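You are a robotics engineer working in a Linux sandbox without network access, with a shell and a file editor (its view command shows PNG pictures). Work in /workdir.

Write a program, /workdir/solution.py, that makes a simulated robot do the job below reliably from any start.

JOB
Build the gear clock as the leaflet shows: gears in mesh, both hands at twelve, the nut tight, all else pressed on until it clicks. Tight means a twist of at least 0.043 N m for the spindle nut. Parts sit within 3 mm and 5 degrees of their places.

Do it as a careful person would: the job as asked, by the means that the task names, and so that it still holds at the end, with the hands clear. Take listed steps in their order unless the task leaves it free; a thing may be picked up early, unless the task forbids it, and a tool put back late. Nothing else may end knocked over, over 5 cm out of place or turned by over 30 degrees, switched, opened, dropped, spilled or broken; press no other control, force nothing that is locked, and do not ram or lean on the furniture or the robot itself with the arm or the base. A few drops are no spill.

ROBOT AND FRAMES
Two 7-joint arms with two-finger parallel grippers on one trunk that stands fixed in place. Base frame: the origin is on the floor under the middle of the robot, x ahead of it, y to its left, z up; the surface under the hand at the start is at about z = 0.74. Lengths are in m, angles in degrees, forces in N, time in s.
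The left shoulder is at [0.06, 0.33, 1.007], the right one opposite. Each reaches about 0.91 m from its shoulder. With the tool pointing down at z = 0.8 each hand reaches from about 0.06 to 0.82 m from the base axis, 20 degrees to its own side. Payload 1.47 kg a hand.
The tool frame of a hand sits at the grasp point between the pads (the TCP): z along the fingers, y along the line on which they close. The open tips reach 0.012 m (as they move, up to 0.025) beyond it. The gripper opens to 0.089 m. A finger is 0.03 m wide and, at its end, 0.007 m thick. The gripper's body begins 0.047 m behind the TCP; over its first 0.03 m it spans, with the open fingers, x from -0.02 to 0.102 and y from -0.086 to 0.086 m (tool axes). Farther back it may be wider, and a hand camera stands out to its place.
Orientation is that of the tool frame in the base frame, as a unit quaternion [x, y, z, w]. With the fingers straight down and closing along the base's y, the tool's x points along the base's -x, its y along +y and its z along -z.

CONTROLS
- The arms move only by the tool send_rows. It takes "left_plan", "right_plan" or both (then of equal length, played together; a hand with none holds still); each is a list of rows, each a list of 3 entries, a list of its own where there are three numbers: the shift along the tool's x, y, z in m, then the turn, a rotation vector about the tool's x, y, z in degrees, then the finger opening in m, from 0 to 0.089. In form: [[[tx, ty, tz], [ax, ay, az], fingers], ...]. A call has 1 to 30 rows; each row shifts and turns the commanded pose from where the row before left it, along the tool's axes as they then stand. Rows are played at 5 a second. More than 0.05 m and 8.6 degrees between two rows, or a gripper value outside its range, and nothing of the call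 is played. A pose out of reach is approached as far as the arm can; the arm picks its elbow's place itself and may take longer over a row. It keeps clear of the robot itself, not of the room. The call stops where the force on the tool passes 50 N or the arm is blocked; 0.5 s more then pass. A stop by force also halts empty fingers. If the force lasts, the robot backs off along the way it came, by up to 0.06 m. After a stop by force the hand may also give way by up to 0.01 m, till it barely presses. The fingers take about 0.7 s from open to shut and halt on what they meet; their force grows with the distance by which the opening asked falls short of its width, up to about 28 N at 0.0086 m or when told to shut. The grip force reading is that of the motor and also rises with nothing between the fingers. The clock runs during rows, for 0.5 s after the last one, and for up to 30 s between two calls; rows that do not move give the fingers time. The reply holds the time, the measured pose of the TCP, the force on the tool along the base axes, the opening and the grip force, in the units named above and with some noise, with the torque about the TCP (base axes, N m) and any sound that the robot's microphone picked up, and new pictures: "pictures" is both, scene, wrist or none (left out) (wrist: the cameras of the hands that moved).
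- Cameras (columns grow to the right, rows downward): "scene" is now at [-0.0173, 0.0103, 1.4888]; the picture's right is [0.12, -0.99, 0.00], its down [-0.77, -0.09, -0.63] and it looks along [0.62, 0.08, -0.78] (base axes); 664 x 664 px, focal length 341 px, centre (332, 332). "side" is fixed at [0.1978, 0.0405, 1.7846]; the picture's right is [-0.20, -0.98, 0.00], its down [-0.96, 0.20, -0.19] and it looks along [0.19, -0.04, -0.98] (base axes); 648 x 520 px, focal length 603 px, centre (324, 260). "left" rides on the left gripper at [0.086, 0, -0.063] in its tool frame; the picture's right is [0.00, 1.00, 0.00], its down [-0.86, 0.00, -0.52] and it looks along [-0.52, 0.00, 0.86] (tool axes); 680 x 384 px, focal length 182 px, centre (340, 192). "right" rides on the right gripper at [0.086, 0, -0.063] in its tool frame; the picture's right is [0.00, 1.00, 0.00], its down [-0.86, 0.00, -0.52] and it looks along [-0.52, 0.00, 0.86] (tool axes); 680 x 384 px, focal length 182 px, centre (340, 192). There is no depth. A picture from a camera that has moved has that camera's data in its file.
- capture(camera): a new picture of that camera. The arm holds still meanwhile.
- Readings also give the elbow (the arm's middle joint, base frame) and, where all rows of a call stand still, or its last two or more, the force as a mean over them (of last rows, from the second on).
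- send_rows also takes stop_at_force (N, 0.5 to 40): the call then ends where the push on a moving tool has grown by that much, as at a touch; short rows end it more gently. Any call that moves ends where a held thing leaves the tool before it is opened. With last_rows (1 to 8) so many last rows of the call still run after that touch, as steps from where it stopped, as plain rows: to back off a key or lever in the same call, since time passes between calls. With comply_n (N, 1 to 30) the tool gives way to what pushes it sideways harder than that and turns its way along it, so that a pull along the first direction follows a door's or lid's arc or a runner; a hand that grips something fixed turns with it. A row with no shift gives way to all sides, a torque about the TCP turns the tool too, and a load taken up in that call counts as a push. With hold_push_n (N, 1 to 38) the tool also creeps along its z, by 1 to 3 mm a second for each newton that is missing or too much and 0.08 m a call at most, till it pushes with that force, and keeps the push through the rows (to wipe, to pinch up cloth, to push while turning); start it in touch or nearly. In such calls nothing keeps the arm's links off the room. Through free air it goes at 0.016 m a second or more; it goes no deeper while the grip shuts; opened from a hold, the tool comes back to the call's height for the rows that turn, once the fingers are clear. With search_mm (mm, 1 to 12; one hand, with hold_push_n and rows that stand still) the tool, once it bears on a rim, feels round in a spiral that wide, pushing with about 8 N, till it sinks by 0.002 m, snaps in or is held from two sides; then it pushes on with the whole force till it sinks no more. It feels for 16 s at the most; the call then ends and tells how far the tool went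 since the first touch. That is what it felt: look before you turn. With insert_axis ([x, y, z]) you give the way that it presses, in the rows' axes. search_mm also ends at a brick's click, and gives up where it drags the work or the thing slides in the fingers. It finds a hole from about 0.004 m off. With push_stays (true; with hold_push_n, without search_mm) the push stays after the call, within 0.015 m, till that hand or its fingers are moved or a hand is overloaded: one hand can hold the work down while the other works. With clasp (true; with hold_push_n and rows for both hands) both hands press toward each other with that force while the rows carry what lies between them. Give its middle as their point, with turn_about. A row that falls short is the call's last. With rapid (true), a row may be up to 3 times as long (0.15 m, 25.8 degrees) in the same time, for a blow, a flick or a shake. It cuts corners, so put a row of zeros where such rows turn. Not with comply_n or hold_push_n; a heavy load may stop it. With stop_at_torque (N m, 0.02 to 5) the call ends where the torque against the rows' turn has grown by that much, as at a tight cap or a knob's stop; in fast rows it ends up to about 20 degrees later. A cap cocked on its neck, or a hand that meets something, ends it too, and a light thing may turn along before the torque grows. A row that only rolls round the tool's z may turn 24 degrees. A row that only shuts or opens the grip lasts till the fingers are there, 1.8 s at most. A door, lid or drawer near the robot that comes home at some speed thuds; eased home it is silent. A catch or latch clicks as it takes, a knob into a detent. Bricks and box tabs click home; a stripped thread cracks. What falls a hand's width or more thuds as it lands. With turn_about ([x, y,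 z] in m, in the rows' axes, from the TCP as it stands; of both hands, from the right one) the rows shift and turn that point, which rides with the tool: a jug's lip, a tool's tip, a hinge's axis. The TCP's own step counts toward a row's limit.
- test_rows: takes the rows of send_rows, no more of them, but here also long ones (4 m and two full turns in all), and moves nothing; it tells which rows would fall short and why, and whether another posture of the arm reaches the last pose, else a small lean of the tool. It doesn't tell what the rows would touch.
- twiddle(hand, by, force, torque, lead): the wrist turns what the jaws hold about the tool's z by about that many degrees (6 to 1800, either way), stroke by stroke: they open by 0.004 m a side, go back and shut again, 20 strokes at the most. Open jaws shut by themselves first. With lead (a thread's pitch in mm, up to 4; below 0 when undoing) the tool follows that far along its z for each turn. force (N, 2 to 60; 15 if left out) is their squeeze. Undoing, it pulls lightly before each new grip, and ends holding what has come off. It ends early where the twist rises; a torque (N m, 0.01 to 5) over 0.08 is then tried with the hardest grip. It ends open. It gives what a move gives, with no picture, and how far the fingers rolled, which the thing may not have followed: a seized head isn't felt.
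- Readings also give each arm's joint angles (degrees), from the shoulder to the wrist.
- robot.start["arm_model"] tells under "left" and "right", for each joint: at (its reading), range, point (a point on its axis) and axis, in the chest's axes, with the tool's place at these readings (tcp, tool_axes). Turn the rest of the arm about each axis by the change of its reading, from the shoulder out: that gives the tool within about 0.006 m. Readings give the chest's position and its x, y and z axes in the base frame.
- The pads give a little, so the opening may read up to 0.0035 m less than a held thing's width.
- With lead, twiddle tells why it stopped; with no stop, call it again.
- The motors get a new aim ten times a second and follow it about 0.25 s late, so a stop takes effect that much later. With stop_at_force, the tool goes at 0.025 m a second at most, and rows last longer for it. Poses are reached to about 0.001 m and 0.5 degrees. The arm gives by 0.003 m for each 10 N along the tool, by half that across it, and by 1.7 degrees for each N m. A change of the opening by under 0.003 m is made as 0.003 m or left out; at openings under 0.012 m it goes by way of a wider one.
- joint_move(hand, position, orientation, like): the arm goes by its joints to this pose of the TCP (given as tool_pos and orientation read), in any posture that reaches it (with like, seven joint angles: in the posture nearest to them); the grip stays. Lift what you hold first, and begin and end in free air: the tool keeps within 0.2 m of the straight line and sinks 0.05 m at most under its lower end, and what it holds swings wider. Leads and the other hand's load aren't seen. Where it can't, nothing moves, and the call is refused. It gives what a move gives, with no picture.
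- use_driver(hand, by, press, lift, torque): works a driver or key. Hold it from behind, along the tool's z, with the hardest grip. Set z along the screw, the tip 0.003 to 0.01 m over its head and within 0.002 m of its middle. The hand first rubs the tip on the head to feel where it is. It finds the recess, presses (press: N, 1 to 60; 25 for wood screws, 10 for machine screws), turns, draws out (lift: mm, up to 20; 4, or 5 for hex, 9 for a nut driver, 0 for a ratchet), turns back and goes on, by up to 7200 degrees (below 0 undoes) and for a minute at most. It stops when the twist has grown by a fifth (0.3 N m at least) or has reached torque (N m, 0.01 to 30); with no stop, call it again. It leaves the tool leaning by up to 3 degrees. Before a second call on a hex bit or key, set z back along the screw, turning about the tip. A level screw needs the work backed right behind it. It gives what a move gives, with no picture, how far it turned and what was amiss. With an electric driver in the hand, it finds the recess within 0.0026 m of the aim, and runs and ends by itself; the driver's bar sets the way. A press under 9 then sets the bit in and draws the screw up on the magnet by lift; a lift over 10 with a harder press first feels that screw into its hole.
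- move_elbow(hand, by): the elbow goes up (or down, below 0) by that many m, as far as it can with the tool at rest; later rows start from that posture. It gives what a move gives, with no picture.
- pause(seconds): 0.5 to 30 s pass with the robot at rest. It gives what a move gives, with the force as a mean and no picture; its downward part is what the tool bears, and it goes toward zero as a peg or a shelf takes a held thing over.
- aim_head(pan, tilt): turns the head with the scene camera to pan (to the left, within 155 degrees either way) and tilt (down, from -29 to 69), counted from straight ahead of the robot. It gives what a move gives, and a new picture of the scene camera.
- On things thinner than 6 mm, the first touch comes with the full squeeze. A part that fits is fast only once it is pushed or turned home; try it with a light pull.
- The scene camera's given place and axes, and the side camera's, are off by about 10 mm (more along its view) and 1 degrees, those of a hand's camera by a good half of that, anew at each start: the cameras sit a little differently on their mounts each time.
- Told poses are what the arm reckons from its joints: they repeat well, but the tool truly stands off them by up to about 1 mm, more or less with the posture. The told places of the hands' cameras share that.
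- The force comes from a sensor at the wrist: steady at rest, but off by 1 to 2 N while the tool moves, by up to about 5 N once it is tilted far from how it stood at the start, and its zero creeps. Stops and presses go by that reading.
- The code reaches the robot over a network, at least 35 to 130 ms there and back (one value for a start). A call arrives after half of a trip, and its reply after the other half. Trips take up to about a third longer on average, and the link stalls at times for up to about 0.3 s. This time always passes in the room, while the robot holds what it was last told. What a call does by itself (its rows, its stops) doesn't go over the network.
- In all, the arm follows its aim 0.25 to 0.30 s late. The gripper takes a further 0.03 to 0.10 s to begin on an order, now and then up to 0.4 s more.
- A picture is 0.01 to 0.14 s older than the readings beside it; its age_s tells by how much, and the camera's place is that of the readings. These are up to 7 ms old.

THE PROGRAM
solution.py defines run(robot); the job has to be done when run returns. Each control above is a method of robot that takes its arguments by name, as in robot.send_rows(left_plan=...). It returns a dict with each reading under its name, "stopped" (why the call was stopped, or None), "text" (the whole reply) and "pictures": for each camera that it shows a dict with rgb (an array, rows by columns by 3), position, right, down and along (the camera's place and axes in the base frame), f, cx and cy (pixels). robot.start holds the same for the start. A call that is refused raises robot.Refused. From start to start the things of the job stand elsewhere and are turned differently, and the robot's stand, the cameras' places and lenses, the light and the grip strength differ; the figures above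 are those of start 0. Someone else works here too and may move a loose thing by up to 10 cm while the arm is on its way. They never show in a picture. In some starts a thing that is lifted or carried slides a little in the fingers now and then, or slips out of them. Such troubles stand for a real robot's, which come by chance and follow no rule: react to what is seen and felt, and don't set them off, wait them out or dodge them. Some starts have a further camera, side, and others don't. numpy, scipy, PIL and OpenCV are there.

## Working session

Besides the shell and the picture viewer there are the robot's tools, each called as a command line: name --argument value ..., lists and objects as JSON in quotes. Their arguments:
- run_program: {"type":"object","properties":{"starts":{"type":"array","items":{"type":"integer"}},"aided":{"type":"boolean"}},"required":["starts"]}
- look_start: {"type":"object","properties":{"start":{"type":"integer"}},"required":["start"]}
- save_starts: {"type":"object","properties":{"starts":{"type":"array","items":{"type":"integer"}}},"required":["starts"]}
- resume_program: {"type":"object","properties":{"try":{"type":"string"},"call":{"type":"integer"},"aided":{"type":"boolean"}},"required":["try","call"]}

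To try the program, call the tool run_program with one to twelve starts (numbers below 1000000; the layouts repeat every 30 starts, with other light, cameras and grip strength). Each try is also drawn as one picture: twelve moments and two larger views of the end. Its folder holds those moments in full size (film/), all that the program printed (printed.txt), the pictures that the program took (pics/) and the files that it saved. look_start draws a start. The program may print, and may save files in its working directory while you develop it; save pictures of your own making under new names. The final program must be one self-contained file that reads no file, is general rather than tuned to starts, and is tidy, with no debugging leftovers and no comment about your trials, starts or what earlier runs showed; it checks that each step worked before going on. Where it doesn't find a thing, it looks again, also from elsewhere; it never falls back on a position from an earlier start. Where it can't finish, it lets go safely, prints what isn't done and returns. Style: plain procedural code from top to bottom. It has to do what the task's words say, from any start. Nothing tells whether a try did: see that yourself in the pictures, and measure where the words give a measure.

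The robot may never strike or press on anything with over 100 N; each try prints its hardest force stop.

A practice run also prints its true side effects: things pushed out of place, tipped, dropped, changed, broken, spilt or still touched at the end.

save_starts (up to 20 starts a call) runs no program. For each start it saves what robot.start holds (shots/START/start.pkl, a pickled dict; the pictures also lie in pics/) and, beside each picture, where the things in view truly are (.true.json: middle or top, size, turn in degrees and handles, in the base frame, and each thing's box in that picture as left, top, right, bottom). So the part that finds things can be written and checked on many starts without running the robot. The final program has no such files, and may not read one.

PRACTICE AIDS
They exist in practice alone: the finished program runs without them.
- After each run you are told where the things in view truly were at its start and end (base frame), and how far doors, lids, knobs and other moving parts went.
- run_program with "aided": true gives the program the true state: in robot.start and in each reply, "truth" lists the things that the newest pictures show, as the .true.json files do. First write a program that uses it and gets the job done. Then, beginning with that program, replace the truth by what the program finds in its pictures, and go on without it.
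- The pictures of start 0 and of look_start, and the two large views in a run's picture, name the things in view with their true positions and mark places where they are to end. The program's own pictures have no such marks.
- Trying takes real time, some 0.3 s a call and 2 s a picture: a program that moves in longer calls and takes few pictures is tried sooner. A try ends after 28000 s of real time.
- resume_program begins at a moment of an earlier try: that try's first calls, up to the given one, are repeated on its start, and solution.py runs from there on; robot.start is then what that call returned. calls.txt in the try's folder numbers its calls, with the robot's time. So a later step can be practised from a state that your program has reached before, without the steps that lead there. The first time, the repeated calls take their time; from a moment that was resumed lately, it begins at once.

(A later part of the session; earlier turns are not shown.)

```bash
cd /workdir; cat src/10_head.py src/15_parts.py src/20_pictures.py
```

```text
"""Builds the gear clock. Lengths are in mm and angles in degrees; a pose is x, y, z and the turn about the vertical."""
from types import SimpleNamespace

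import cv2
import numpy as np
from scipy.optimize import least_squares
from scipy.spatial.transform import Rotation

UP = np.array([0.0, 0.0, 1.0])
DOWN = np.diag([-1.0, 1.0, -1.0])
STILL = np.zeros(3)
TIP = 25.7  # how far the fingertips stand beyond the TCP when they hold a part
GRIP_SHIFT = 0.6  # how far to the side of the TCP the squeezing fingers hold a part
TRAVEL = 75  # height of the TCP over the plaque at which a held part clears everything
REACH = 690  # horizontal distance from its shoulder up to which a hand works well
EDGE = 10.5  # how far from the fingers' middle a part is held that is to stand out at their edge


# Geometry

def spin(degrees):
    """Rotation matrices about the vertical."""
    c, s = np.cos(np.radians(degrees)), np.sin(np.radians(degrees))
    o = np.zeros_like(c)
    return np.stack([c, -s, o, s, c, o, o, o, o + 1], -1).reshape(np.shape(c) + (3, 3))


def turned(rotvec):
    return Rotation.from_rotvec(rotvec, degrees=True).as_matrix()


def turn_of(matrix):
    return Rotation.from_matrix(matrix).as_rotvec(degrees=True)


def unit(v):
    return v / (np.linalg.norm(v, axis=-1, keepdims=True) + 1e-12)


def bearing(v):
    return np.degrees(np.arctan2(v[1], v[0]))


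def wrapped(angle, period=360):
    return (angle + period / 2) % period - period / 2


def apart(a, b):
    """The horizontal distance between points."""
    return np.linalg.norm(np.asarray(a)[..., :2] - np.asarray(b)[..., :2], axis=-1)


def with_height(point, height):
    return np.r_[point[:2], height]


def placed(points, pose):
    """Points of a thing in the base frame."""
    return points @ np.swapaxes(spin(pose[..., 3]), -1, -2) + pose[..., None, :3]


def on_plaque(plaque, spot, height=0.0):
    return plaque[:3] + spin(plaque[3]) @ [spot[0], spot[1], height]


# Outlines of the things

def wall(points, normals, profile):
    """Outline of an upright wall: per point its outward normal and a rib of (inset, height) steps."""
    profile = np.array(list(profile) + [profile[-1]] * (6 - len(profile)), float)
    out = np.c_[unit(np.array(normals, float)), np.zeros(len(points))]
    foot = np.c_[points, np.zeros(len(points))]
    ribs = foot[:, None] - out[:, None] * profile[:, :1] + UP * profile[:, 1:]
    return np.concatenate([out[:, None], ribs], 1)


def ring(radius, profile, count, centre=(0, 0)):
    out = spin(np.arange(count) * 360 / count)[:, :2, 0]
    return wall(np.add(centre, radius * out), out, profile)


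def edge(start, end, profile, count):
    """A straight wall whose outside lies to the right of the way from start to end."""
    way = np.subtract(end, start)
    points = start + way * (np.arange(count)[:, None] + 0.5) / count
    return wall(points, [[way[1], -way[0]]] * count, profile)


def mirrored(corners, profile, counts):
    """Walls along a chain of corners and along its mirror image in the x axis."""
    walls = []
    for (ax, ay), (bx, by), count in zip(corners, corners[1:], counts):
        walls += [edge((bx, by), (ax, ay), profile, count), edge((ax, -ay), (bx, -by), profile, count)]
    return np.concatenate(walls)


def circles(radii, height):
    return np.concatenate([ring(radius, [(0, height)], 16)[:, 1] for radius in radii])


def dome(height, depth, radius):
    angles = np.radians([0, 20, 40, 60, 80])
    return [(0, 0)] + list(zip(radius * (1 - np.cos(angles)), height - depth + depth * np.sin(angles)))


def gear_outline(teeth):
    pitch = 1.5 * teeth
    tooth = mirrored([(pitch - 3, 1.9), (pitch - 0.5, 1.9), (pitch + 2.5, 0.65)], [(0, 0), (0, 3.5)], [1, 2])
    tip = edge((pitch + 2.5, -0.6), (pitch + 2.5, 0.6), [(0, 0), (0, 3.5)], 1)
    rim = [np.concatenate([tooth, tip]) @ spin(360 * k / teeth).T for k in range(teeth)]
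    return np.concatenate(rim + [ring(7.7, [(0, 12.7)], 24), ring(3.1, [(0, 12.7)], 16)])


FLAT = [(0, 0)]
WARM = np.array([1, -0.5, -0.5])
DIAL = (-58, 4)
AXLES = [(42, 38), (80.6, 23.95), (77.3, -14), (42.95, -26.55)]
PLAQUE = np.concatenate(
    [ring(59.35, [(0, 0), (0, 2.3)], 120, DIAL)] + [ring(8, [(0, 0), (0, 1.1)], 24, axle) for axle in AXLES]
    + [edge((-108, 80.45), (108, 80.45), FLAT, 70), edge((108, -80.45), (-108, -80.45), FLAT, 70),
       edge((120.55, 68), (120.55, -68), FLAT, 44), edge((-120.55, -68), (-120.55, 68), FLAT, 44)])
BARE_SPOTS = [(54, -58), (55, 64), (-103, -64), (-103, 68)]
HUB_TOP = np.concatenate([ring(7.7, FLAT, 24), ring(3.1, FLAT, 16)])


def make_part(fit, outline, least, tone, period, width, height, radius, tips, ledge=0.0):
    """least: likeness that it must reach in a picture; period: turn after which it looks the same;
    width: finger gap on it; tips: fingertips over its foot in a grip; ledge: height of what lies under them."""
    return SimpleNamespace(fit=fit, outline=outline, least=least, tone=np.array(tone), period=period, width=width,
                           height=height, radius=radius, tips=tips, ledge=ledge, fallen=[], lean=0, petals=False)


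def fallen_as(part, outline, period, height, lean):
    """A part in another posture; lean is the tilt that tips it onto its next face."""
    return SimpleNamespace(**{**vars(part), **dict(outline=outline, period=period, height=height, lean=lean, tips=2)})


def lying(part, side):
    """Outline of a round piece of a part that lies with its foot toward +x. side: its heights and radii."""
    side = np.array([(part.height / 2 - height, radius) for height, radius in reversed(side)])
    corners = np.r_[[(side[0, 0], 0)], side, [(side[-1, 0], 0)]]
    counts = np.ceil(apart(corners[1:], corners[:-1]) * 6 / part.radius).astype(int)
    outline = mirrored(corners, [(inset * part.radius, 0) for inset in (0.4, 0.1, 0, 0, 0.1, 0.4)], counts)
    bulge = np.sqrt(np.clip(np.interp(outline[:, 1:, 0], *side.T) ** 2 - outline[:, 1:, 1] ** 2, 0, None))
    outline[:, 1:, 2] = part.radius + bulge * np.repeat([-1, 1], 3)
    return outline


def may_fall(part, *pieces):
    """Adds how a round part looks when it stands on its head and when it lies."""
    top = part.height
    on_head = np.concatenate([ring(pieces[0][0][1], [(0, top / 2), (0, top)], 40), ring(2.6, [(0, top)], 20)])
    part.fallen = [fallen_as(part, on_head, 0, top, 72),
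                   fallen_as(part, np.concatenate([lying(part, side) for side in pieces]), 180, 2 * part.radius, 62)]
    return part


def gear(teeth, tone):
    return make_part("mesh", gear_outline(teeth), 0.24, tone, 360 / teeth, 15.7, 12.7, 1.5 * teeth + 2.5, 6, 3.7)


def knob(fit, radius, profile, width, tone):
    part = make_part(fit, ring(radius, profile, 48), 0.33, tone, 0, width, profile[-1][1], radius, 2.5)
    return may_fall(part, [(height, radius - inset) for inset, height in profile])


def clock_hand(radius, bore, corners, counts):
    hub = np.concatenate([ring(radius, [(0, 0), (0, 8.8)], 40), ring(bore, [(0, 8.8)], 16)])
    blade = mirrored(corners, [(0, 0), (0, 1.2)], counts)
    part = make_part("click", np.concatenate([hub, blade]), 0.32, (-0.05, 0.2, -1.8), 360, 2 * radius, 9, radius, 2.8)
    part.blade = blade
    return part


def rose(tone):
    body = ring(13.1, [(0, 0), (0, 8.5), (-1.2, 11), (-1.2, 13)], 60)
    outline = np.concatenate([body, ring(1.2, [(0, 18.3)], 8), ring(5, [(0, 19.5)], 12)])
    part = make_part("click", outline, 0.2, tone, 0, 29, 21, 14.5, 6.5)
    part.petals = True
    return may_fall(part, [(0, 13.1), (8.3, 13.1)], [(11.5, 14), (15, 11), (19, 6)])


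# Tones are logarithms of red to green, blue to green and green, relative to the dial's colour.
PARTS = {
    "brass gear": gear(16, (0.15, -0.45, -0.35)),
    "silver gear": gear(11, (-0.06, 0.16, -0.25)),
    "copper gear": gear(14, (0.46, -0.25, -0.88)),
    "black gear": gear(10, (-0.05, 0.17, -1.2)),
    "cap": knob("click", 6.4, dome(12.2, 3.9, 6.4), 12.9, (0.66, 0.16, -1.15)),
    "pearl": knob("click", 6.05, dome(14.1, 5.9, 6.05), 11.7, (0.03, 0.08, -0.3)),
    "hour hand": clock_hand(8.45, 4.3, [(9, 1.25), (16, 1.25), (20, 5), (29, 0)], [4, 4, 7]),
    "minute hand": clock_hand(6.95, 3.25, [(8, 1.25), (26, 1.25), (30, 3), (39, 0)], [10, 3, 6]),
    "nut": knob("screw", 6.9, dome(14.4, 6.9, 6.9), 13.7, (0.2, -0.45, -0.55)),
    "cream rose": rose((0.06, -0.02, -0.58)),
    "pink rose": rose((0.39, 0.15, -0.95)),
    "brown rose": rose((0.38, -0.14, -1.45)),
    "teal rose": rose((-0.47, 0.11, -0.88)),
}
TRAY_DEPTH, TABLE_DEPTH, DIAL_HEIGHT = 12.7, 18.7, 2.3


def make_step(name, spot, pin, home):
    """spot: place on the plaque; pin: height of the pin there; home: height of the part's foot when it is home."""
    return SimpleNamespace(name=name, part=PARTS[name], spot=np.array(spot), pin=pin, home=home,
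                           mate=None, yaw=None, done=False)


def leaflet_steps():
    steps = [make_step(name + " gear", axle, 20.3, 1.2)
             for name, axle in zip(("brass", "silver", "copper", "black"), AXLES)]
    for before, step in zip(steps, steps[1:]):
        step.mate = before
    steps += [make_step("cap", axle, 20.3, 14.7) for axle in AXLES]
    steps += [make_step("pearl", DIAL + 47 * spin(angle)[:2, 0], 7.8, 2.3) for angle in (90, 0, -90, 180)]
    steps += [make_step(name, DIAL, 30, home) for name, home in (("hour hand", 4), ("minute hand", 13.3), ("nut", 23))]
    roses = ("cream", (-1, 64)), ("pink", (102, 56.3)), ("brown", (102, -55.8)), ("teal", (6, -61))
    return steps + [make_step(name + " rose", spot, 5.5, 0) for name, spot in roses]


# Pictures

def make_view(picture, mount=np.zeros(6)):
    u, _, v = np.linalg.svd(np.array([picture["right"], picture["down"], picture["along"]]).T)
    rgb = cv2.GaussianBlur(picture["rgb"].astype(np.float32), (0, 0), 0.5)
    view = dict(told_eye=1000 * np.array(picture["position"]), told_axes=u @ v, f=picture["f"],
                centre=np.array([picture["cx"], picture["cy"]]) - 0.5, rgb=rgb, edges=edge_field(rgb),
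                shown=np.pad(np.ones(np.subtract(rgb.shape[:2], 8), np.float32), 4))
    return mounted(view, mount)


def mounted(view, mount):
    """The view with its camera shifted and turned on its mount."""
    axes = view["told_axes"]
    return dict(view, eye=view["told_eye"] + axes @ mount[:3], axes=axes @ turned(mount[3:]))


def tilted(view, centre, tilt):
    """The view in the frame of a thing that is tilted about a centre, by angles about x and y."""
    back = turned([*tilt, 0]).T
    return dict(view, eye=centre + back @ (view["eye"] - centre), axes=back @ view["axes"])


def project(view, points):
    local = (points - view["eye"]) @ view["axes"]
    return local[..., :2] / np.maximum(local[..., 2:], 1e-3) * view["f"] + view["centre"]


def in_picture(view, pixels):
    return sample(view["shown"], pixels) > 0.5


def brightened(view):
    """The view with its shadows lifted."""
    rgb = 24 * np.sqrt(view["rgb"] + 4)
    return dict(view, rgb=rgb, edges=edge_field(rgb))


def tip_length(gap):
    """How far the fingertips stand beyond the TCP at an opening."""
    return np.interp(gap, [0, 10, 30, 40, 60, 89], [24.3, TIP, TIP, 24.2, 20.9, 11.7])


def hide_fingers(view, tool, axes, gap):
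    """Marks what the fingers cover as not shown."""
    tip = tip_length(gap) + 1
    for side in (-1, 1):
        for thickness, end in ((9, tip), (16, tip - 14)):
            corners = np.array([[x, side * (gap / 2 + y), z]
                                for x in (-16, 16) for y in (-0.3, thickness) for z in (end, -45)])
            hull = cv2.convexHull(np.round(8 * project(view, tool + corners @ axes.T)).astype(np.int32))
            cv2.fillConvexPoly(view["shown"], hull, 0, shift=3)
    return view


def sample(image, pixels):
    """Bilinear samples of an image at any array of pixel positions."""
    flat = np.clip(pixels, -9, 9999).astype(np.float32).reshape(-1, 2)
    padded = np.zeros((-(-len(flat) // 1024) * 1024, 2), np.float32)
    padded[:len(flat)] = flat
    values = cv2.remap(image, padded.reshape(-1, 1024, 2), None, cv2.INTER_LINEAR, borderMode=cv2.BORDER_REPLICATE)
    return values.reshape((-1,) + image.shape[2:])[:len(flat)].reshape(pixels.shape[:-1] + image.shape[2:])


def level_grid(centre, half, step):
    """A square of points at the height of its centre."""
    shifts = step * np.arange(-(half // step), half // step + 1)
    return centre[:3] + np.stack(np.meshgrid(shifts, shifts, [0], indexing="ij"), -1)[:, :, 0]


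def drawn(view, outline, poses):
    """Of each rib the point that the camera sees against the background, its pixel and the normal there."""
    out, ribs = outline[:, 0], outline[:, 1:]
    eye = (view["eye"] - poses[..., :3])[..., None, :] @ spin(poses[..., 3])
    sight = eye - ribs[:, 0]
    outward = (ribs * out[:, None]).sum(-1) * sight[..., 2:] - ribs[..., 2] * (out * sight).sum(-1, keepdims=True)
    points = ribs[np.arange(len(ribs)), outward.argmax(-1)]
    pixels = project(view, placed(points, poses))
    along = unit(project(view, placed(points + 0.1 * np.cross(UP, out), poses)) - pixels)
    return points, pixels, along[..., ::-1] * [-1, 1]


def find_edges(view, pixels, normals, reach, tint=None):
    """Offsets along the normals to the nearest clear edge, and which of them are clear."""
    steps = np.arange(-reach - 1, reach + 1.01, 0.25)
    colours = sample(view["rgb"], pixels[:, None] + steps[:, None] * normals[:, None])
    change = colours[:, :-4] - colours[:, 4:]
    strength = np.linalg.norm(change, axis=-1) if tint is None else change @ tint
    steps = steps[2:-2]
    best = (strength * np.exp(-0.5 * (steps / reach) ** 2))[:, 2:-2].argmax(1) + 2
    peak = strength[np.arange(len(best)), best]
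    weight = np.clip(strength - 0.6 * peak[:, None], 0, None) * (abs(steps - steps[best, None]) < 1.3)
    offsets = (weight * steps).sum(1) / (weight.sum(1) + 1e-9)
    return offsets, (peak > 8) & in_picture(view, pixels)


def fit_outline(scene, outline, start, spread, reaches, tint=None, prior=None, swell=0.001):
    """Fits parameters so that an outline lies on the edges in the pictures.

    scene(parameters) lists (view, pose) pairs; spread is the width of the prior for each parameter, and swell that
    for the pixels by which blur makes the thing look larger or smaller.
    Returns the parameters and, per pair, which outline points lie on an edge.
    """
    values, spread = np.r_[start, 0.0], np.r_[spread, swell]
    prior = values if prior is None else np.r_[prior, 0.0]
    for reach in reaches:
        matches = []
        for view, pose in scene(values[:-1]):
            points, pixels, normals = drawn(view, outline, pose)
            offsets, clear = find_edges(view, pixels, normals, reach, tint)
            matches.append((points, pixels + offsets[:, None] * normals, normals, clear))

        def misses(trial):
            return np.concatenate([((project(view, placed(points, pose)) - found) * normals).sum(1) + trial[-1]
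                                   for (view, pose), (points, found, normals, _) in zip(scene(trial[:-1]), matches)])

        clear = np.concatenate([match[3] for match in matches])
        scale = max(0.35, reach / 4)
        miss = misses(values)
        slope = np.stack([(misses(values + step) - miss) / 1e-3 for step in 1e-3 * np.eye(len(values))], 1)
        slope[~clear] = 0
        change = np.zeros(len(values))
        for _ in range(4):
            weight = 0.3 / (scale ** 2 + (miss + slope @ change) ** 2)
            change = -np.linalg.solve(slope.T @ (slope * weight[:, None]) + np.diag(spread ** -2),
                                      slope.T @ (weight * miss) + (values - prior) / spread ** 2)
        values = values + change
    return values[:-1], (clear & (abs(misses(values)) < 0.6)).reshape(len(matches), -1)


def edge_field(rgb):
    """Per pixel, the edge's direction as a doubled angle, with a length that nears 1 for strong edges."""
    gx, gy = cv2.Scharr(rgb, -1, 1, 0) / 23, cv2.Scharr(rgb, -1, 0, 1) / 23
    field = np.stack([(gx * gx - gy * gy).sum(-1), 2 * (gx * gy).sum(-1)], -1)
    strength = np.sqrt(np.linalg.norm(field, axis=-1, keepdims=True))
    return (unit(field) * strength / (strength + 12)).astype(np.float32)


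def edge_scores(view, outline, poses, blur=0.3):
    """For each pose, how well the outline lies on edges of its own direction."""
    field = cv2.GaussianBlur(view["edges"], (0, 0), blur)
    _, pixels, normals = drawn(view, outline, poses)
    x, y = normals[..., 0], normals[..., 1]
    found = sample(field, pixels)
    shown = in_picture(view, pixels)
    agreement = (found[..., 0] * (x * x - y * y) + found[..., 1] * 2 * x * y) * shown
    return agreement.sum(-1) / np.maximum(shown.sum(-1), 0.6 * len(outline))


def around(pose, reach, step, turns=(0,)):
    shifts = np.arange(-reach, reach + 1e-6, step)
    return pose + np.array([[x, y, 0, turn] for turn in turns for x in shifts for y in shifts])
```

```bash
cd /workdir; cat src/30_plaque.py src/40_find.py
```

```text
# Seeing the plaque

def spot_plaque(view, centre, half):
    """The rough pose of a teal board with a pale dial near a point, or None."""
    grid = level_grid(centre, half + 160, 4)
    pixels = project(view, grid)
    colours = sample(view["rgb"], pixels)
    seen = in_picture(view, pixels)
    teal = np.log((colours[..., 1:].min(-1) + 15) / (colours[..., 0] + 15))
    warm, cold = np.percentile(teal[seen], [10, 99])
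    teal = (np.clip((teal - 0.35 * warm - 0.65 * cold) / (0.15 * (cold - warm)), -1, 1) * seen).astype(np.float32)
    best, pose = 0.9, None
    for yaw in range(0, 360, 4):
        local = level_grid(STILL, 160, 4) @ spin(yaw)
        beyond = (abs(local[..., :2]) - [125, 85]).max(-1)
        dial = apart(local, DIAL) < 59
        board, fringe = (beyond < 0) & ~dial, (beyond > 0) & (beyond < 16)
        pattern = board / board.sum() - dial / dial.sum() / 2 - fringe / fringe.sum() / 2
        scores = cv2.matchTemplate(teal, pattern.astype(np.float32), cv2.TM_CCORR)
        if scores.max() > best:
            row, column = np.unravel_index(scores.argmax(), scores.shape)
            best, pose = scores.max(), np.r_[grid[row + 40, column + 40], yaw]
    log("spot", best, pose)  #dev
    return pose


def fit_plaque(view, guess, spread, reaches, least):
    """The plaque's pose from its dial, washers and border, or None if too few of their points fit."""
    pose, fitting = fit_outline(lambda trial: [(view, trial)], PLAQUE, guess, spread, reaches, WARM)
    normals = PLAQUE[fitting[0], 0, :2]
    log("  plaque", pose, fitting[0, :120].sum(), fitting[0, 120:216].sum(), fitting[0, 216:].sum(), np.linalg.eigvalsh(normals.T @ normals)[0])  #dev
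    return pose if len(normals) >= least and np.linalg.eigvalsh(normals.T @ normals)[0] > least / 4 else None


def see_plaque(view, near, height_spread):
    """Finds the plaque afresh in a picture of a hand's camera."""
    pose = spot_plaque(view, near, 120)
    if pose is None:
        return None
    return fit_plaque(view, pose, [8, 8, height_spread, 4], [10, 8, 6, 4, 3, 2, 1.5, 1.5], 100)


def fit_mount(sightings, height):
    """The plaque's pose and the camera's error on its mount, from (view, pose as seen) pairs."""
    corners = np.array([[x, y, 0] for x in (-90, 0, 90) for y in (-60, 0, 60)])
    prior = np.r_[sightings[0][1][:2], height, sightings[0][1][3], np.zeros(6)]
    spread = np.array([30, 30, 0.01, 5, 6, 6, 6, 0.7, 0.7, 0.7])

    def scene(trial):
        return [(mounted(view, trial[4:]), trial[:4]) for view, _ in sightings]

    def misses(trial):
        gaps = [(placed(corners, pose) - view["eye"]) @ view["axes"] - (placed(corners, seen) - old["eye"]) @ old["axes"]
                for (view, pose), (old, seen) in zip(scene(trial), sightings)]
        return np.r_[np.ravel(gaps), (trial - prior) / spread]

    rough = least_squares(misses, prior, loss="soft_l1").x
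    values, fitting = fit_outline(scene, PLAQUE, rough, spread, [4, 3, 2, 1.5, 1.5, 1.2], WARM, prior)
    log("mount", rough, values, fitting.sum(1))  #dev
    return values[:4], values[4:], fitting.sum(1).min() > 100


# Seeing the parts

def tone_of(colours):
    logs = np.log(colours + 5)
    return np.stack([logs[..., 0] - logs[..., 1], logs[..., 2] - logs[..., 1], logs[..., 1]], -1)


def tone_at(view, points):
    return tone_of(np.median(sample(view["rgb"], project(view, points)), 0))


def tone_gap(a, b):
    return np.linalg.norm((a - b) * [1, 1, 0.22], axis=-1)


def busy(view, points):
    """How strong the edges are at points, from 0 to 1."""
    return np.linalg.norm(sample(view["edges"], project(view, points)), axis=-1)


def at_level(view, point, level):
    """Where the line of sight through a point meets a height."""
    return point + (point - view["eye"]) * ((level - point[..., 2]) / (point[..., 2] - view["eye"][2]))[..., None]


def fit_part(view, part, guess, reach, swing):
    """A part's pose within a reach and a swing of a guess, and how well its outline fits there."""
    swing = min(swing, part.period / 2)
    poses = around(guess, reach, 1.25, np.linspace(-swing, swing, 1 + 2 * int(np.ceil(swing / 4))))
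    pose = poses[edge_scores(view, part.outline, poses, 0.7).argmax()]
    pose, _ = fit_outline(lambda trial: [(view, trial)], part.outline, pose, [2, 2, 0.01, 5], [1.5, 1.2, 1.2])
    return pose, edge_scores(view, part.outline, pose)


def peaks_of(scores, least, count):
    """The indices of the highest local peaks in a map."""
    rows, columns = np.nonzero((scores == cv2.dilate(scores, np.ones((7, 7)))) & (scores > least))
    order = np.argsort(-scores[rows, columns])[:count]
    return rows[order], columns[order]


def lumps(view, part, centre, half):
    """Points at the height of a centre where something of about a part's size and colour stands out."""
    grid = level_grid(centre, half + 36, 2)
    pixels = project(view, grid)
    colours = sample(view["rgb"], pixels)
    tones = tone_of(colours)
    contrast = np.linalg.norm(tones - tone_of(cv2.medianBlur(colours.astype(np.uint8), 41) + 0.0), axis=-1)
    alike = np.exp(-(tone_gap(tones - view["white"], part.tone) / 0.3) ** 2)
    stuff = alike * np.clip(np.maximum(contrast / 0.3, 2 * busy(view, grid) - 0.6), 0, 1) * in_picture(view, pixels)
    span = apart(level_grid(STILL, 36, 2), STILL)
    core, halo = span < part.radius, (span > part.radius + 3) & (span < part.radius + 9)
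    pattern = core / core.sum() - halo / halo.sum()
    scores = cv2.matchTemplate(stuff.astype(np.float32), pattern.astype(np.float32), cv2.TM_CCORR)
    return grid[18:-18, 18:-18][peaks_of(scores, max(0.1, 0.3 * scores.max()), 10)]


def rounds(view, plaque, part, centre, half):
    """Points at the height of a centre where a round outline of a part's size shows, even on ground of its colour."""
    grid = level_grid(centre, half, 2)
    pixels = project(view, grid)
    gap = tone_gap(tone_of(sample(cv2.blur(view["rgb"], (5, 5)), pixels)) - view["white"], part.tone)
    scores = edge_scores(view, part.outline[::2], standing_at(view, plaque, part, grid), 1.2) - 0.6 * gap
    return grid[peaks_of((scores * in_picture(view, pixels)).astype(np.float32), 0.05, 6)]


def ground_at(plaque, points):
    """The height of what lies under points: the dial, the plaque or else a tray."""
    local = (points[..., :3] - plaque[:3]) @ spin(plaque[3])
    on_board = (abs(local[..., :2]) < [123, 83]).all(-1)
    return plaque[2] + np.where(on_board, DIAL_HEIGHT * (apart(local, DIAL) < 59), -TRAY_DEPTH)


def standing_at(view, plaque, part, points):
    """The poses of a part whose middle is seen at points."""
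    ground = ground_at(plaque, at_level(view, points, plaque[2] + 5))
    return np.concatenate([at_level(view, points, ground + part.height / 2)[..., :2],
                           np.stack([ground, 0 * ground], -1)], -1)


def petal_score(view, part, pose):
    """How well a picture agrees with a fallen rose, whose foot is plain and whose petals are full of edges."""
    if not part.period:
        return 0.2 - busy(view, placed(circles([9], part.height), pose)).mean()
    foot, petals = (np.array([(x, y, 25) for y in range(-7, 8)]) for x in (6.5, -3))
    return busy(view, placed(petals, pose)).mean() - busy(view, placed(foot, pose)).mean() - 0.3


def sighting(view, part, guess, reach):
    """A part's best pose near a guess, with a score for how well shape, colour and a clear surround agree with it."""
    pose, score = fit_part(view, part, guess, reach, 180)
    tone = tone_at(view, placed(circles(part.width * np.array([0.15, 0.25, 0.35]), 0.7 * part.height), pose))
    surround, _, _ = drawn(view, ring(part.radius + 4, [(0, 0), (0, 0.8 * part.height)], 48), pose)
    crowded = np.mean(busy(view, placed(surround, pose)) > 0.5)
    if "CANDS" in globals(): CANDS.append((part, pose, score, tone - view["white"], crowded))  #dev
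    score -= 0.6 * tone_gap(tone - view["white"], part.tone) + 0.8 * max(0, crowded - 0.25)
    if part.lean:
        score += 0.04 + part.petals * 0.5 * petal_score(view, part, pose)
    return SimpleNamespace(view=view, part=part, pose=pose, score=score, tone=tone - view["white"], slope=STILL[:2])


def leaning_gear(view, part, guess):
    """A sighting of a gear that may lean on something, found by the top of its hub.

    Its pose is that of an upright gear with the hub at the same place, and its slope points uphill.
    """
    bright, lift = brightened(view), np.r_[part.height * UP, 0]
    grid = level_grid(at_level(view, guess[:3] + part.height / 2 * UP, guess[2] + part.height), 16, 0.7)
    hubs = edge_scores(bright, HUB_TOP, np.pad(grid, ((0, 0), (0, 0), (0, 1))), 0.8).astype(np.float32)
    tilts = [tilt for tilt in level_grid(STILL, 42, 7)[..., :2].reshape(-1, 2) if np.hypot(*tilt) < 45]
    best, start = -1, np.r_[guess + lift, 0, 0]
    for top in grid[peaks_of(hubs, 0, 3)]:
        for centre in (at_level(view, top, top[2] + rise) for rise in (-6, 0, 6, 12, 18, 24)):
            poses = around(np.r_[centre, 0], 0, 1, np.arange(6) * part.period / 6)
            for tilt in tilts:
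                scores = edge_scores(tilted(bright, centre, tilt), part.outline, poses - lift, 1)
                if scores.max() > best:
                    best, start = scores.max(), np.r_[poses[scores.argmax()], tilt]
    values, _ = fit_outline(lambda trial: [(tilted(bright, trial[:3], trial[4:]), trial[:4] - lift)], part.outline,
                            start, [2, 2, 3, 5, 5, 5], [2.5, 2, 1.5, 1.2, 1.2])
    sight = sighting(tilted(view, values[:3], values[4:]), part, values[:4] - lift, 0)
    axis = turned([*values[4:], 0]) @ UP
    sight.view, sight.slope = view, -axis[:2] * (axis[2] < 0.99)
    sight.pose[:2] += 4 * sight.slope
    sight.pose[2] += 6 * np.hypot(*sight.slope)
    log("   leaning", values, sight.score)  #dev
    return sight


def outdone(sight):
    """Tells if a part of another kind fits better where one was sighted."""
    part, gap = sight.part, tone_gap(sight.tone, sight.part.tone)
    rivals = [other for other in PARTS.values() if other.radius > 0.7 * part.radius and tone_gap(other.tone, part.tone) > 0
              and (tone_gap(other.tone, part.tone) < 0.45 or tone_gap(other.tone, sight.tone) < gap)]
    return any(sighting(sight.view, other, sight.pose, 1.25).score > sight.score for other in rivals)


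def spot_parts(view, plaque, part, centre, half, fitted, wary):
    """Sightings of the loose parts of a kind near a centre; when wary, also of what might be a fallen one.

    fitted: middles and radii of the parts on the plaque.
    """
    centre = with_height(centre, plaque[2] - TRAY_DEPTH + part.height / 2)
    points = list(lumps(view, part, centre, half))
    if wary and part.fallen:
        points += list(rounds(view, plaque, part, centre, half))
    sights = []
    for point in points:
        if any(apart(at_level(view, middle, point[2]), point) < radius + 3 for middle, radius in fitted):
            continue
        guess = standing_at(view, plaque, part, point)
        if wary and part.fit == "mesh":
            sight = leaning_gear(view, part, guess)
        else:
            sight = max((sighting(view, posture, guess + [0, 0, 0, yaw], 5) for posture, yaw in postures(part, wary)),
                        key=lambda seen: seen.score)
        if sight.score > (0.05 if wary else part.least) and not outdone(sight):
            sights.append(sight)
            log("   spotted", sight.pose, sight.score, sight.part.lean)  #dev
        elif sight.score > 0.6 * part.least: log("   rejected", sight.pose, sight.score)  #dev
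    return sorted(sights, key=lambda seen: -seen.score)


def postures(part, wary):
    """The ways that a part may rest, each with the yaw around which to try it."""
    fallen = [(posture, yaw) for posture in part.fallen for yaw in ((0, 180) if posture.period else (0,))]
    return [(part, 0)] + fallen * wary


def knob_score(sight, tone):
    """How cleanly a knob's outline parts its tone from all else, and if it is on its head, how dark its bore is."""
    view, part, on_head = sight.view, sight.part, sight.part.lean and not sight.part.period
    unlike = np.linalg.norm((tone_of(view["rgb"]) - tone) * [1, 1, 0.1], axis=-1).astype(np.float32)
    poses = around(sight.pose, 1.5, 0.375, np.arange(-12, 13, 6) if part.period else (0,))
    _, pixels, normals = drawn(view, part.outline[:40] if on_head else part.outline, poses)
    normals = normals * np.sign(((pixels - pixels.mean(1, keepdims=True)) * normals).sum(-1, keepdims=True))
    inside, outside, beyond = (sample(unlike, pixels + step * normals) for step in (-1.2, 1.2, 3.6))
    score = 2 * ((outside - inside) / (np.max([inside, outside, beyond], 0) + 0.03)).mean(-1).max()
    if on_head:
        rim, bore = (tone_at(view, placed(circles([radius], part.height), sight.pose)) for radius in (4.8, 1.2))
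        score += 1.5 * np.clip((rim - bore).sum() - 0.3, -0.3, 0.3)
    return score


def identify(view, plaque, part, point):
    """How a part rests at a point, from a close picture from above. None if it isn't there."""
    guess = standing_at(view, plaque, part, point + part.height / 2 * UP)
    if part.fit == "mesh":
        sight = leaning_gear(view, part, guess)
        return sight if sight.score > part.least and not outdone(sight) else None
    sights = [sighting(view, posture, guess + [0, 0, rise, yaw], 7.5)
              for posture, yaw in postures(part, True) for rise in (-6, 0, 5)]
    sight = max(sights, key=lambda seen: seen.score)
    if sight.score < 0.75 * part.least or outdone(sight):
        log("   identify none", sight.pose, sight.score)  #dev
        return None
    if part.fallen and not part.petals:
        tone = tone_at(view, placed(circles(part.width * np.array([0.25, 0.35]), 0.7 * part.height), sight.pose))
        sight = max(sights, key=lambda seen: seen.score + knob_score(seen, tone))
    log("   identify", sight.pose, sight.score, sight.part.lean, np.array([s.score + (knob_score(s, tone) if part.fallen and not part.petals else 0) for s in sights]).reshape(-1, 3).max(1))  #dev
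    sight.pose[2] = guess[2]
    return sight


def free_spot(view, pose, part, allowed):
    """The roomiest allowed point of the surface that a part stands on, or None."""
    grid = level_grid(pose, 200, 2)
    bare = ((busy(view, grid) < 0.4) & in_picture(view, project(view, grid))).astype(np.uint8)
    bare = cv2.erode(bare, np.ones((3, 3)), borderValue=0)
    _, labels = cv2.connectedComponents(bare, connectivity=4)
    beside = labels[(apart(grid, pose) < part.radius + 16) & (labels > 0)]
    if not len(beside):
        return None
    room = 2 * cv2.distanceTransform(bare, cv2.DIST_L2, 5) * (labels == np.bincount(beside).argmax()) * allowed(grid)
    return grid[np.unravel_index(room.argmax(), room.shape)] if room.max() > part.radius + 6 else None
```

```bash
cd /workdir; cat src/50_motion.py src/60_ready.py src/65_search.py
```

```text
# Moving an arm

def make_arm(robot, name, side):
    arm = SimpleNamespace(robot=robot, name=name, side=side, shoulder=np.array([60, 330 * side]), mount=np.zeros(6),
                          white=None, park=None, held=None, source=None, lost_at=None, clicked=False)
    read(arm, robot.start)
    arm.aim, arm.aim_axes, arm.opening = arm.at, arm.axes, min(arm.gap, 89)
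    return arm


def read(arm, reply):
    """Takes the arm's readings from a reply."""
    arm.at = 1000 * np.array(reply[arm.name + "_tool_pos"])
    arm.axes = Rotation.from_quat(reply[arm.name + "_orientation"]).as_matrix()
    arm.gap = 1000 * reply[arm.name + "_finger_gap"]
    arm.force = np.array(reply[arm.name + "_force"])
    arm.twist = reply[arm.name + "_moment"][2]
    arm.joints = reply[arm.name + "_joint angles"]
    arm.elbow = 1000 * np.array(reply[arm.name + "_elbow"])
    arm.stopped = reply.get("stopped")
    heard = str(reply.get("heard"))
    if "snap" in heard or "pop" in heard:
        arm.clicked = heard.rfind("snap") > heard.rfind("pop")
    if "left the tool" in str(arm.stopped):
        arm.lost_at = arm.at
    if reply.get("heard") or (arm.stopped and "as much as was asked" not in arm.stopped): log("   !!", reply.get("heard"), arm.stopped)  #dev


def play(arm, rows, **options):
    plan = [[(shift / 1000).tolist(), turn.tolist(), arm.opening / 1000] for shift, turn in rows]
    read(arm, arm.robot.send_rows(**{arm.name + "_plan": plan}, **options))


def facing(yaw):
    """Tool axes with the fingers straight down; at yaw 0 the camera is on the robot's side."""
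    return spin(yaw) @ DOWN


def yaw_of(axes):
    return bearing(-axes[:, 0])


def glide(arm, goal, axes=None, step=40, turn_step=8, rest=1, **options):
    """Moves the tool on a straight line and keeps track of the commanded pose. Tells if it ran to the end."""
    start, start_axes = arm.aim, arm.aim_axes
    way = np.asarray(goal, float) - start
    turn = STILL if axes is None else turn_of(start_axes.T @ axes)
    count = max(1, int(np.ceil(max(np.linalg.norm(way) / step, np.linalg.norm(turn) / turn_step))))
    rows = [((start_axes @ turned(turn * i / count)).T @ way / count, turn / count) for i in range(count)]
    rows += [(STILL, STILL)] * rest
    share = 1
    for first in range(0, len(rows), 30):
        play(arm, rows[first:first + 30], **options)
        if arm.stopped and "row's line" not in arm.stopped:
            arm.aim, arm.aim_axes = arm.at, arm.axes
            return False
        if arm.stopped:
            whole, done = np.r_[way, turn], np.r_[arm.at - start, turn_of(start_axes.T @ arm.axes)]
            share = np.clip(done @ whole / (whole @ whole + 1e-9), -1, 1)
            break
    arm.aim, arm.aim_axes = start + share * way, start_axes @ turned(share * turn)
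    return not arm.stopped


def go(arm, goal, yaw=None):
    """Moves through free air, by the short way round the robot's side. Tells if the tool got there."""
    axes = arm.aim_axes if yaw is None else facing(yaw)
    if yaw is not None and abs(yaw - yaw_of(arm.aim_axes)) > 170:
        glide(arm, (arm.aim + goal) / 2, facing((yaw + yaw_of(arm.aim_axes)) / 2), rest=0)
    for _ in range(3):
        glide(arm, goal, axes, step=40 if arm.held is None else 18)
        miss = turn_of(axes.T @ arm.axes)
        if np.linalg.norm(arm.at - goal) < 3 and np.linalg.norm(miss) < 2:
            arm.aim, arm.aim_axes = arm.aim + 0.3 * (arm.at - arm.aim), arm.aim_axes @ turned(0.3 * miss)
            return True
        log("   go short", arm.name, goal, arm.at, miss, arm.joints)  #dev
        play(arm, [(STILL, STILL)] * 3)
        arm.aim, arm.aim_axes = arm.at, arm.axes
    return False


def centre_on(arm, goal):
    """Nudges the tool until it is read to stand over a point."""
    for _ in range(4):
        if apart(goal, arm.at) < 0.35:
            break
        glide(arm, arm.aim + 0.8 * np.r_[(goal - arm.at)[:2], 0])


def set_fingers(arm, opening):
    arm.opening = opening
    play(arm, [(STILL, STILL)] * 2)


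def lower(arm, level, force, step=1):
    """Goes straight down to a height, or until the push has grown by a force. Tells if it met something."""
    return not glide(arm, with_height(arm.aim, level), step=step, rest=0, stop_at_force=force)


def tips_level(arm):
    return arm.at[2] - tip_length(arm.gap)


def look(arm):
    view = make_view(arm.robot.capture(camera=arm.name)["pictures"][arm.name], arm.mount)
    log("  at", arm.at.tolist() + [yaw_of(arm.axes), arm.gap], "lean", elbow_lean(arm))  #dev
    return hide_fingers(dict(view, white=arm.white), arm.at, arm.axes, arm.gap)


def within_reach(arm, point, reach):
    """The point, drawn toward the shoulder if it lies farther from it than the reach."""
    way = point[:2] - arm.shoulder
    return np.r_[arm.shoulder + unit(way) * min(np.linalg.norm(way), reach), point[2]]


def yaw_choices(arm, point):
    """The yaws that the wrist allows over a point with the camera not beyond it."""
    return arm.side * np.arange(arm.side * bearing(point[:2] - arm.shoulder) + 20, 121)


def easy_yaw(arm, point):
    """A yaw that keeps the camera on the robot's side and the wrist away from its limit."""
    return arm.side * max(0, arm.side * bearing(point[:2] - arm.shoulder) + 40)


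def elbow_lean(arm):
    """How far the elbow stands to the side of the line from the shoulder to the tool."""
    return (spin(-bearing(arm.at[:2] - arm.shoulder)) @ (arm.elbow - with_height(arm.shoulder, 0)))[1]


def raise_elbow(arm):
    before = arm.at, elbow_lean(arm), arm.joints  #dev
    read(arm, arm.robot.move_elbow(hand=arm.name, by=0.15))
    arm.aim, arm.aim_axes = arm.at, arm.axes
    log("  elbow", arm.name, "moved", arm.at - before[0], "lean", before[1], elbow_lean(arm), before[2], arm.joints)  #dev


def unwind(arm, place):
    """Draws the arm back to a place, in a posture with the elbow up and room to turn the wrist."""
    yaw = easy_yaw(arm, place)
    if arm.joints[6] < 0:
        go(arm, arm.aim, yaw)
        raise_elbow(arm)
        go(arm, place, yaw)
    else:
        go(arm, place, -40 * arm.side)
    log("before", arm.at, arm.joints)  #dev
    read(arm, arm.robot.joint_move(hand=arm.name, position=(place / 1000).tolist(),
                                   orientation=Rotation.from_matrix(facing(yaw)).as_quat().tolist(),
                                   like=[bearing(place[:2] - arm.shoulder) * -arm.side, -40, 0, 148, 0, 70, -135]))
    arm.aim, arm.aim_axes = arm.at, arm.axes
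    log("unwound", arm.at, arm.joints)  #dev


# Getting ready

def rise(job, arm):
    if arm.aim[2] < job.plaque[2] + TRAVEL - 3:
        go(arm, with_height(arm.aim, job.plaque[2] + TRAVEL))


def travel(job, arm, point, yaw, height=TRAVEL):
    """Goes over a point by a way that clears everything. Tells if the tool got there."""
    rise(job, arm)
    if arm.held is None and abs(elbow_lean(arm)) > 90:
        raise_elbow(arm)
    return go(arm, with_height(point, job.plaque[2] + height), yaw)


def park(job, arm):
    travel(job, arm, arm.park, easy_yaw(arm, arm.park), 220)


def use(job, arm):
    """Gives an arm the room to work."""
    if job.arm is not None and job.arm is not arm:
        park(job, job.arm)
    job.arm = arm
    return arm


def stretch(arm, *points):
    return max(apart(arm.shoulder, point) for point in points)


def handiest(job, *points):
    return min(job.arms, key=lambda arm: stretch(arm, *points))


def reaches(job, arm, points, reach=REACH):
    """Tells if points lie within an arm's reach and clear of the other arm's parking place."""
    other = next(one for one in job.arms if one is not arm)
    return (apart(points, arm.shoulder) < reach) & (apart(points, other.park) > 200)


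def spot_with_head(job, picture):
    pose = spot_plaque(make_view(picture), with_height(np.array([500, 0]), job.plaque[2]), 300)
    if pose is not None:
        job.plaque = pose
    return pose is not None


def search_with_head(job):
    """Looks for the plaque with the head's camera in several directions."""
    if job.arm is not None:
        park(job, job.arm)
    return any(spot_with_head(job, job.robot.aim_head(pan=pan, tilt=52)["pictures"]["scene"]) for pan in (0, 25, -25))


def track_plaque(job, view):
    """Updates the plaque's pose if a picture shows it about where it was."""
    pose = fit_plaque(view, job.plaque, [3, 3, 1, 1], [6, 4, 3, 2, 1.5, 1.5], 72)
    if pose is None or apart(pose, job.plaque) > 3 or abs(pose[3] - job.plaque[3]) > 1:
        return False
    job.plaque = pose
    return True


def refind_plaque(job, arm):
    """Looks for a plaque that is no longer where it was."""
    log("REFIND plaque")  #dev
    for turn in (0, 40, 70):
        place = within_reach(arm, job.plaque, 640)
        travel(job, arm, place, easy_yaw(arm, place) + turn * arm.side, 150)
        pose = see_plaque(look(arm), job.plaque[:3], 1)
        if pose is not None:
            job.plaque = pose
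            return True
        if turn:
            search_with_head(job)
    return False


def calibrate(job, arm):
    """Learns how the hand's camera sits on its mount, from pictures of the plaque and a touch on it."""
    arm.opening, arm.mount, sightings = 89, np.zeros(6), []
    for x, y, height, yaw in ((0, 0, 150, 20), (-30, 60, 150, 70), (0, -50, 150, 120),
                              (-20, 50, 75, 120), (10, -40, 75, 70), (30, 40, 75, 20)):
        travel(job, arm, within_reach(arm, job.plaque[:3] + [x, y * arm.side, 0], 650), yaw * arm.side, height)
        view = look(arm)
        pose = see_plaque(view, job.plaque[:3], 8)
        if pose is not None:
            sightings.append((view, pose))
            job.plaque = np.r_[pose[:2], job.plaque[2], pose[3]]
    if len(sightings) < 5:
        return False
    plaque, _, agreed = fit_mount(sightings, job.plaque[2])
    if not agreed:
        return False
    spot = min((on_plaque(plaque, spot) for spot in BARE_SPOTS), key=lambda point: stretch(arm, point))
    arm.opening = 0
    travel(job, arm, spot, easy_yaw(arm, spot))
    lower(arm, plaque[2] + TIP + 10, 3, 3)
    touched = lower(arm, plaque[2] + TIP - 10, 3)
    level = tips_level(arm)
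    log("touch", touched, arm.at, level)  #dev
    rise(job, arm)
    if not touched:
        return False
    job.plaque, arm.mount, agreed = fit_mount(sightings, level)
    arm.white = tone_at(sightings[0][0], on_plaque(job.plaque, DIAL) + circles([22, 28], DIAL_HEIGHT))
    log("RESULT", arm.name, job.plaque.tolist() + arm.mount.tolist() + arm.white.tolist())  #dev
    return agreed and track_plaque(job, look(arm))


def get_ready(job):
    seen = spot_with_head(job, job.robot.start["pictures"]["scene"])
    for arm in job.arms:
        arm.park = np.array([350, job.plaque[1] + 470 * arm.side, job.plaque[2] + 220])
        unwind(arm, arm.park)
    if not seen and not search_with_head(job):
        return False
    for arm in reversed(job.arms):
        for _ in range(4):
            if calibrate(job, use(job, arm)):
                break
            search_with_head(job)
        else:
            return False
    return True


# Searching for a part

VIEWPOINTS = [(0, 270), (0, -270), (0, 60), (0, -60), (-90, 170), (-90, -170), (70, 220), (70, -220),
              (-70, 380), (-70, -380), (70, 390), (70, -390), (-120, 0)]


def seat_of(job, step, height=0.0):
    return on_plaque(job.plaque, step.spot, height)


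def can_fit(job, arm, seat):
    return stretch(arm, seat) < REACH or arm is handiest(job, seat)


def arm_for(job, point, seat):
    """The arm that reaches both a part and its seat, else the one that is nearer to the part."""
    arms = [arm for arm in job.arms if can_fit(job, arm, seat) and reaches(job, arm, point)]
    return min(arms, key=lambda arm: (max(stretch(arm, point, seat), REACH - 40), arm is not job.arm),
               default=handiest(job, point))


def loose_parts(job, view, part, centre, half, wary=False):
    fitted = [(seat_of(job, step, step.home + step.part.height / 2), step.part.width / 2 if wary else step.part.radius)
              for step in job.steps if step.done]
    return spot_parts(view, job.plaque, part, centre, half, fitted, wary)


def look_closely(job, step, sight):
    """Looks at a part with the fingers over it, following it if it has moved and turning the hand if it shows poorly.

    Returns the sighting, or None.
    """
    for turn in (0, 40, 80):
        arm = use(job, arm_for(job, sight.pose, seat_of(job, step)))
        arm.opening = step.part.width + 12
        place = within_reach(arm, sight.pose, REACH + 15)
        travel(job, arm, place, arm.side * min(120, abs(easy_yaw(arm, place)) + turn))
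        sights = loose_parts(job, look(arm), step.part, place, 110)
        near = [seen for seen in sights if apart(seen.pose, place) < 20]
        if near and near[0].score > step.part.least + 0.1 * (turn < 80):
            return near[0]
        if sights and turn == 40:
            sight = min(sights, key=lambda seen: apart(seen.pose, place))
        log("  look again", turn)  #dev
    return None


def look_down(job, arm, point, ahead):
    """A close picture with the fingers so far beyond a point, as the reach and the leaflet allow."""
    yaws = yaw_choices(arm, point)
    wanted = point[:3] + ahead * spin(yaws)[..., 0]
    places = np.array([within_reach(arm, place, REACH) for place in wanted])
    places[:, 0] = np.minimum(places[:, 0], job.plaque[0] + 100)
    best = np.argmin(apart(places, wanted) + 0.2 * abs(yaws - easy_yaw(arm, point)))
    arm.opening = 89
    travel(job, arm, places[best], yaws[best])
    glide(arm, with_height(arm.aim, job.plaque[2] + 54), step=11, rest=2)
    return look(arm)


def examine(job, step, points, checked):
    """Looks from straight above at points where the part may be, until it is found upright or fallen."""
    for point in points:
        if any(apart(point, other) < 6 for other in checked):
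            continue
        checked.append(point)
        arm = use(job, arm_for(job, point, seat_of(job, step)))
        sight = identify(look_down(job, arm, point, 80), job.plaque, step.part, point[:3])
        if sight is not None:
            return sight
    return None


def search_near(job, step, point, checked):
    """Searches around a point for a part that may have fallen."""
    for ahead in (45, -20):
        view = look_down(job, use(job, arm_for(job, point, seat_of(job, step))), point, ahead)
        sights = loose_parts(job, view, step.part, point, 110, True)
        sights.sort(key=lambda seen: apart(seen.pose, point) - 200 * seen.score)
        sight = examine(job, step, [seen.pose for seen in sights[:3]], checked)
        if sight is not None:
            return sight
    return None


def search(job, step, wary, checked):
    """Searches from one viewpoint after another; when wary, also for a fallen part."""
    seat = seat_of(job, step)
    for viewpoint in list(job.viewpoints):
        place = job.plaque[:3] + [*viewpoint, 0]
        arm = use(job, handiest(job, place))
        arm.opening = 89
        log("  survey", viewpoint, arm.name, "WARY" * wary)  #dev
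        travel(job, arm, within_reach(arm, place, 660), easy_yaw(arm, place), 140)
        sights = [seen for seen in loose_parts(job, look(arm), step.part, arm.at, 150, wary)
                  if all(apart(seen.pose, point) > 6 for point in checked)][:4]
        if wary:
            sight = examine(job, step, [seen.pose for seen in sights], checked)
        else:
            sights.sort(key=lambda seen: not can_fit(job, arm_for(job, seen.pose, seat), seat))
            sight = next(filter(None, (look_closely(job, step, seen) for seen in sights)), None)
        if sight is not None:
            job.viewpoints.sort(key=lambda other: other != viewpoint)
            return sight
    return None


def find_part(job, step, left_at, lost_at, duds):
    """Looks where the part was left or lost, then everywhere: warily first if one of its kind may have fallen.

    duds: places where what was taken for it could not be picked up.
    """
    checked, wary, lead = list(duds), step.name in job.upset, left_at if lost_at is None else lost_at
    return (left_at is not None and examine(job, step, [left_at], checked)
            or lead is not None and search_near(job, step, lead, checked)
            or search(job, step, wary, checked) or search(job, step, not wary, list(duds)) or None)
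```

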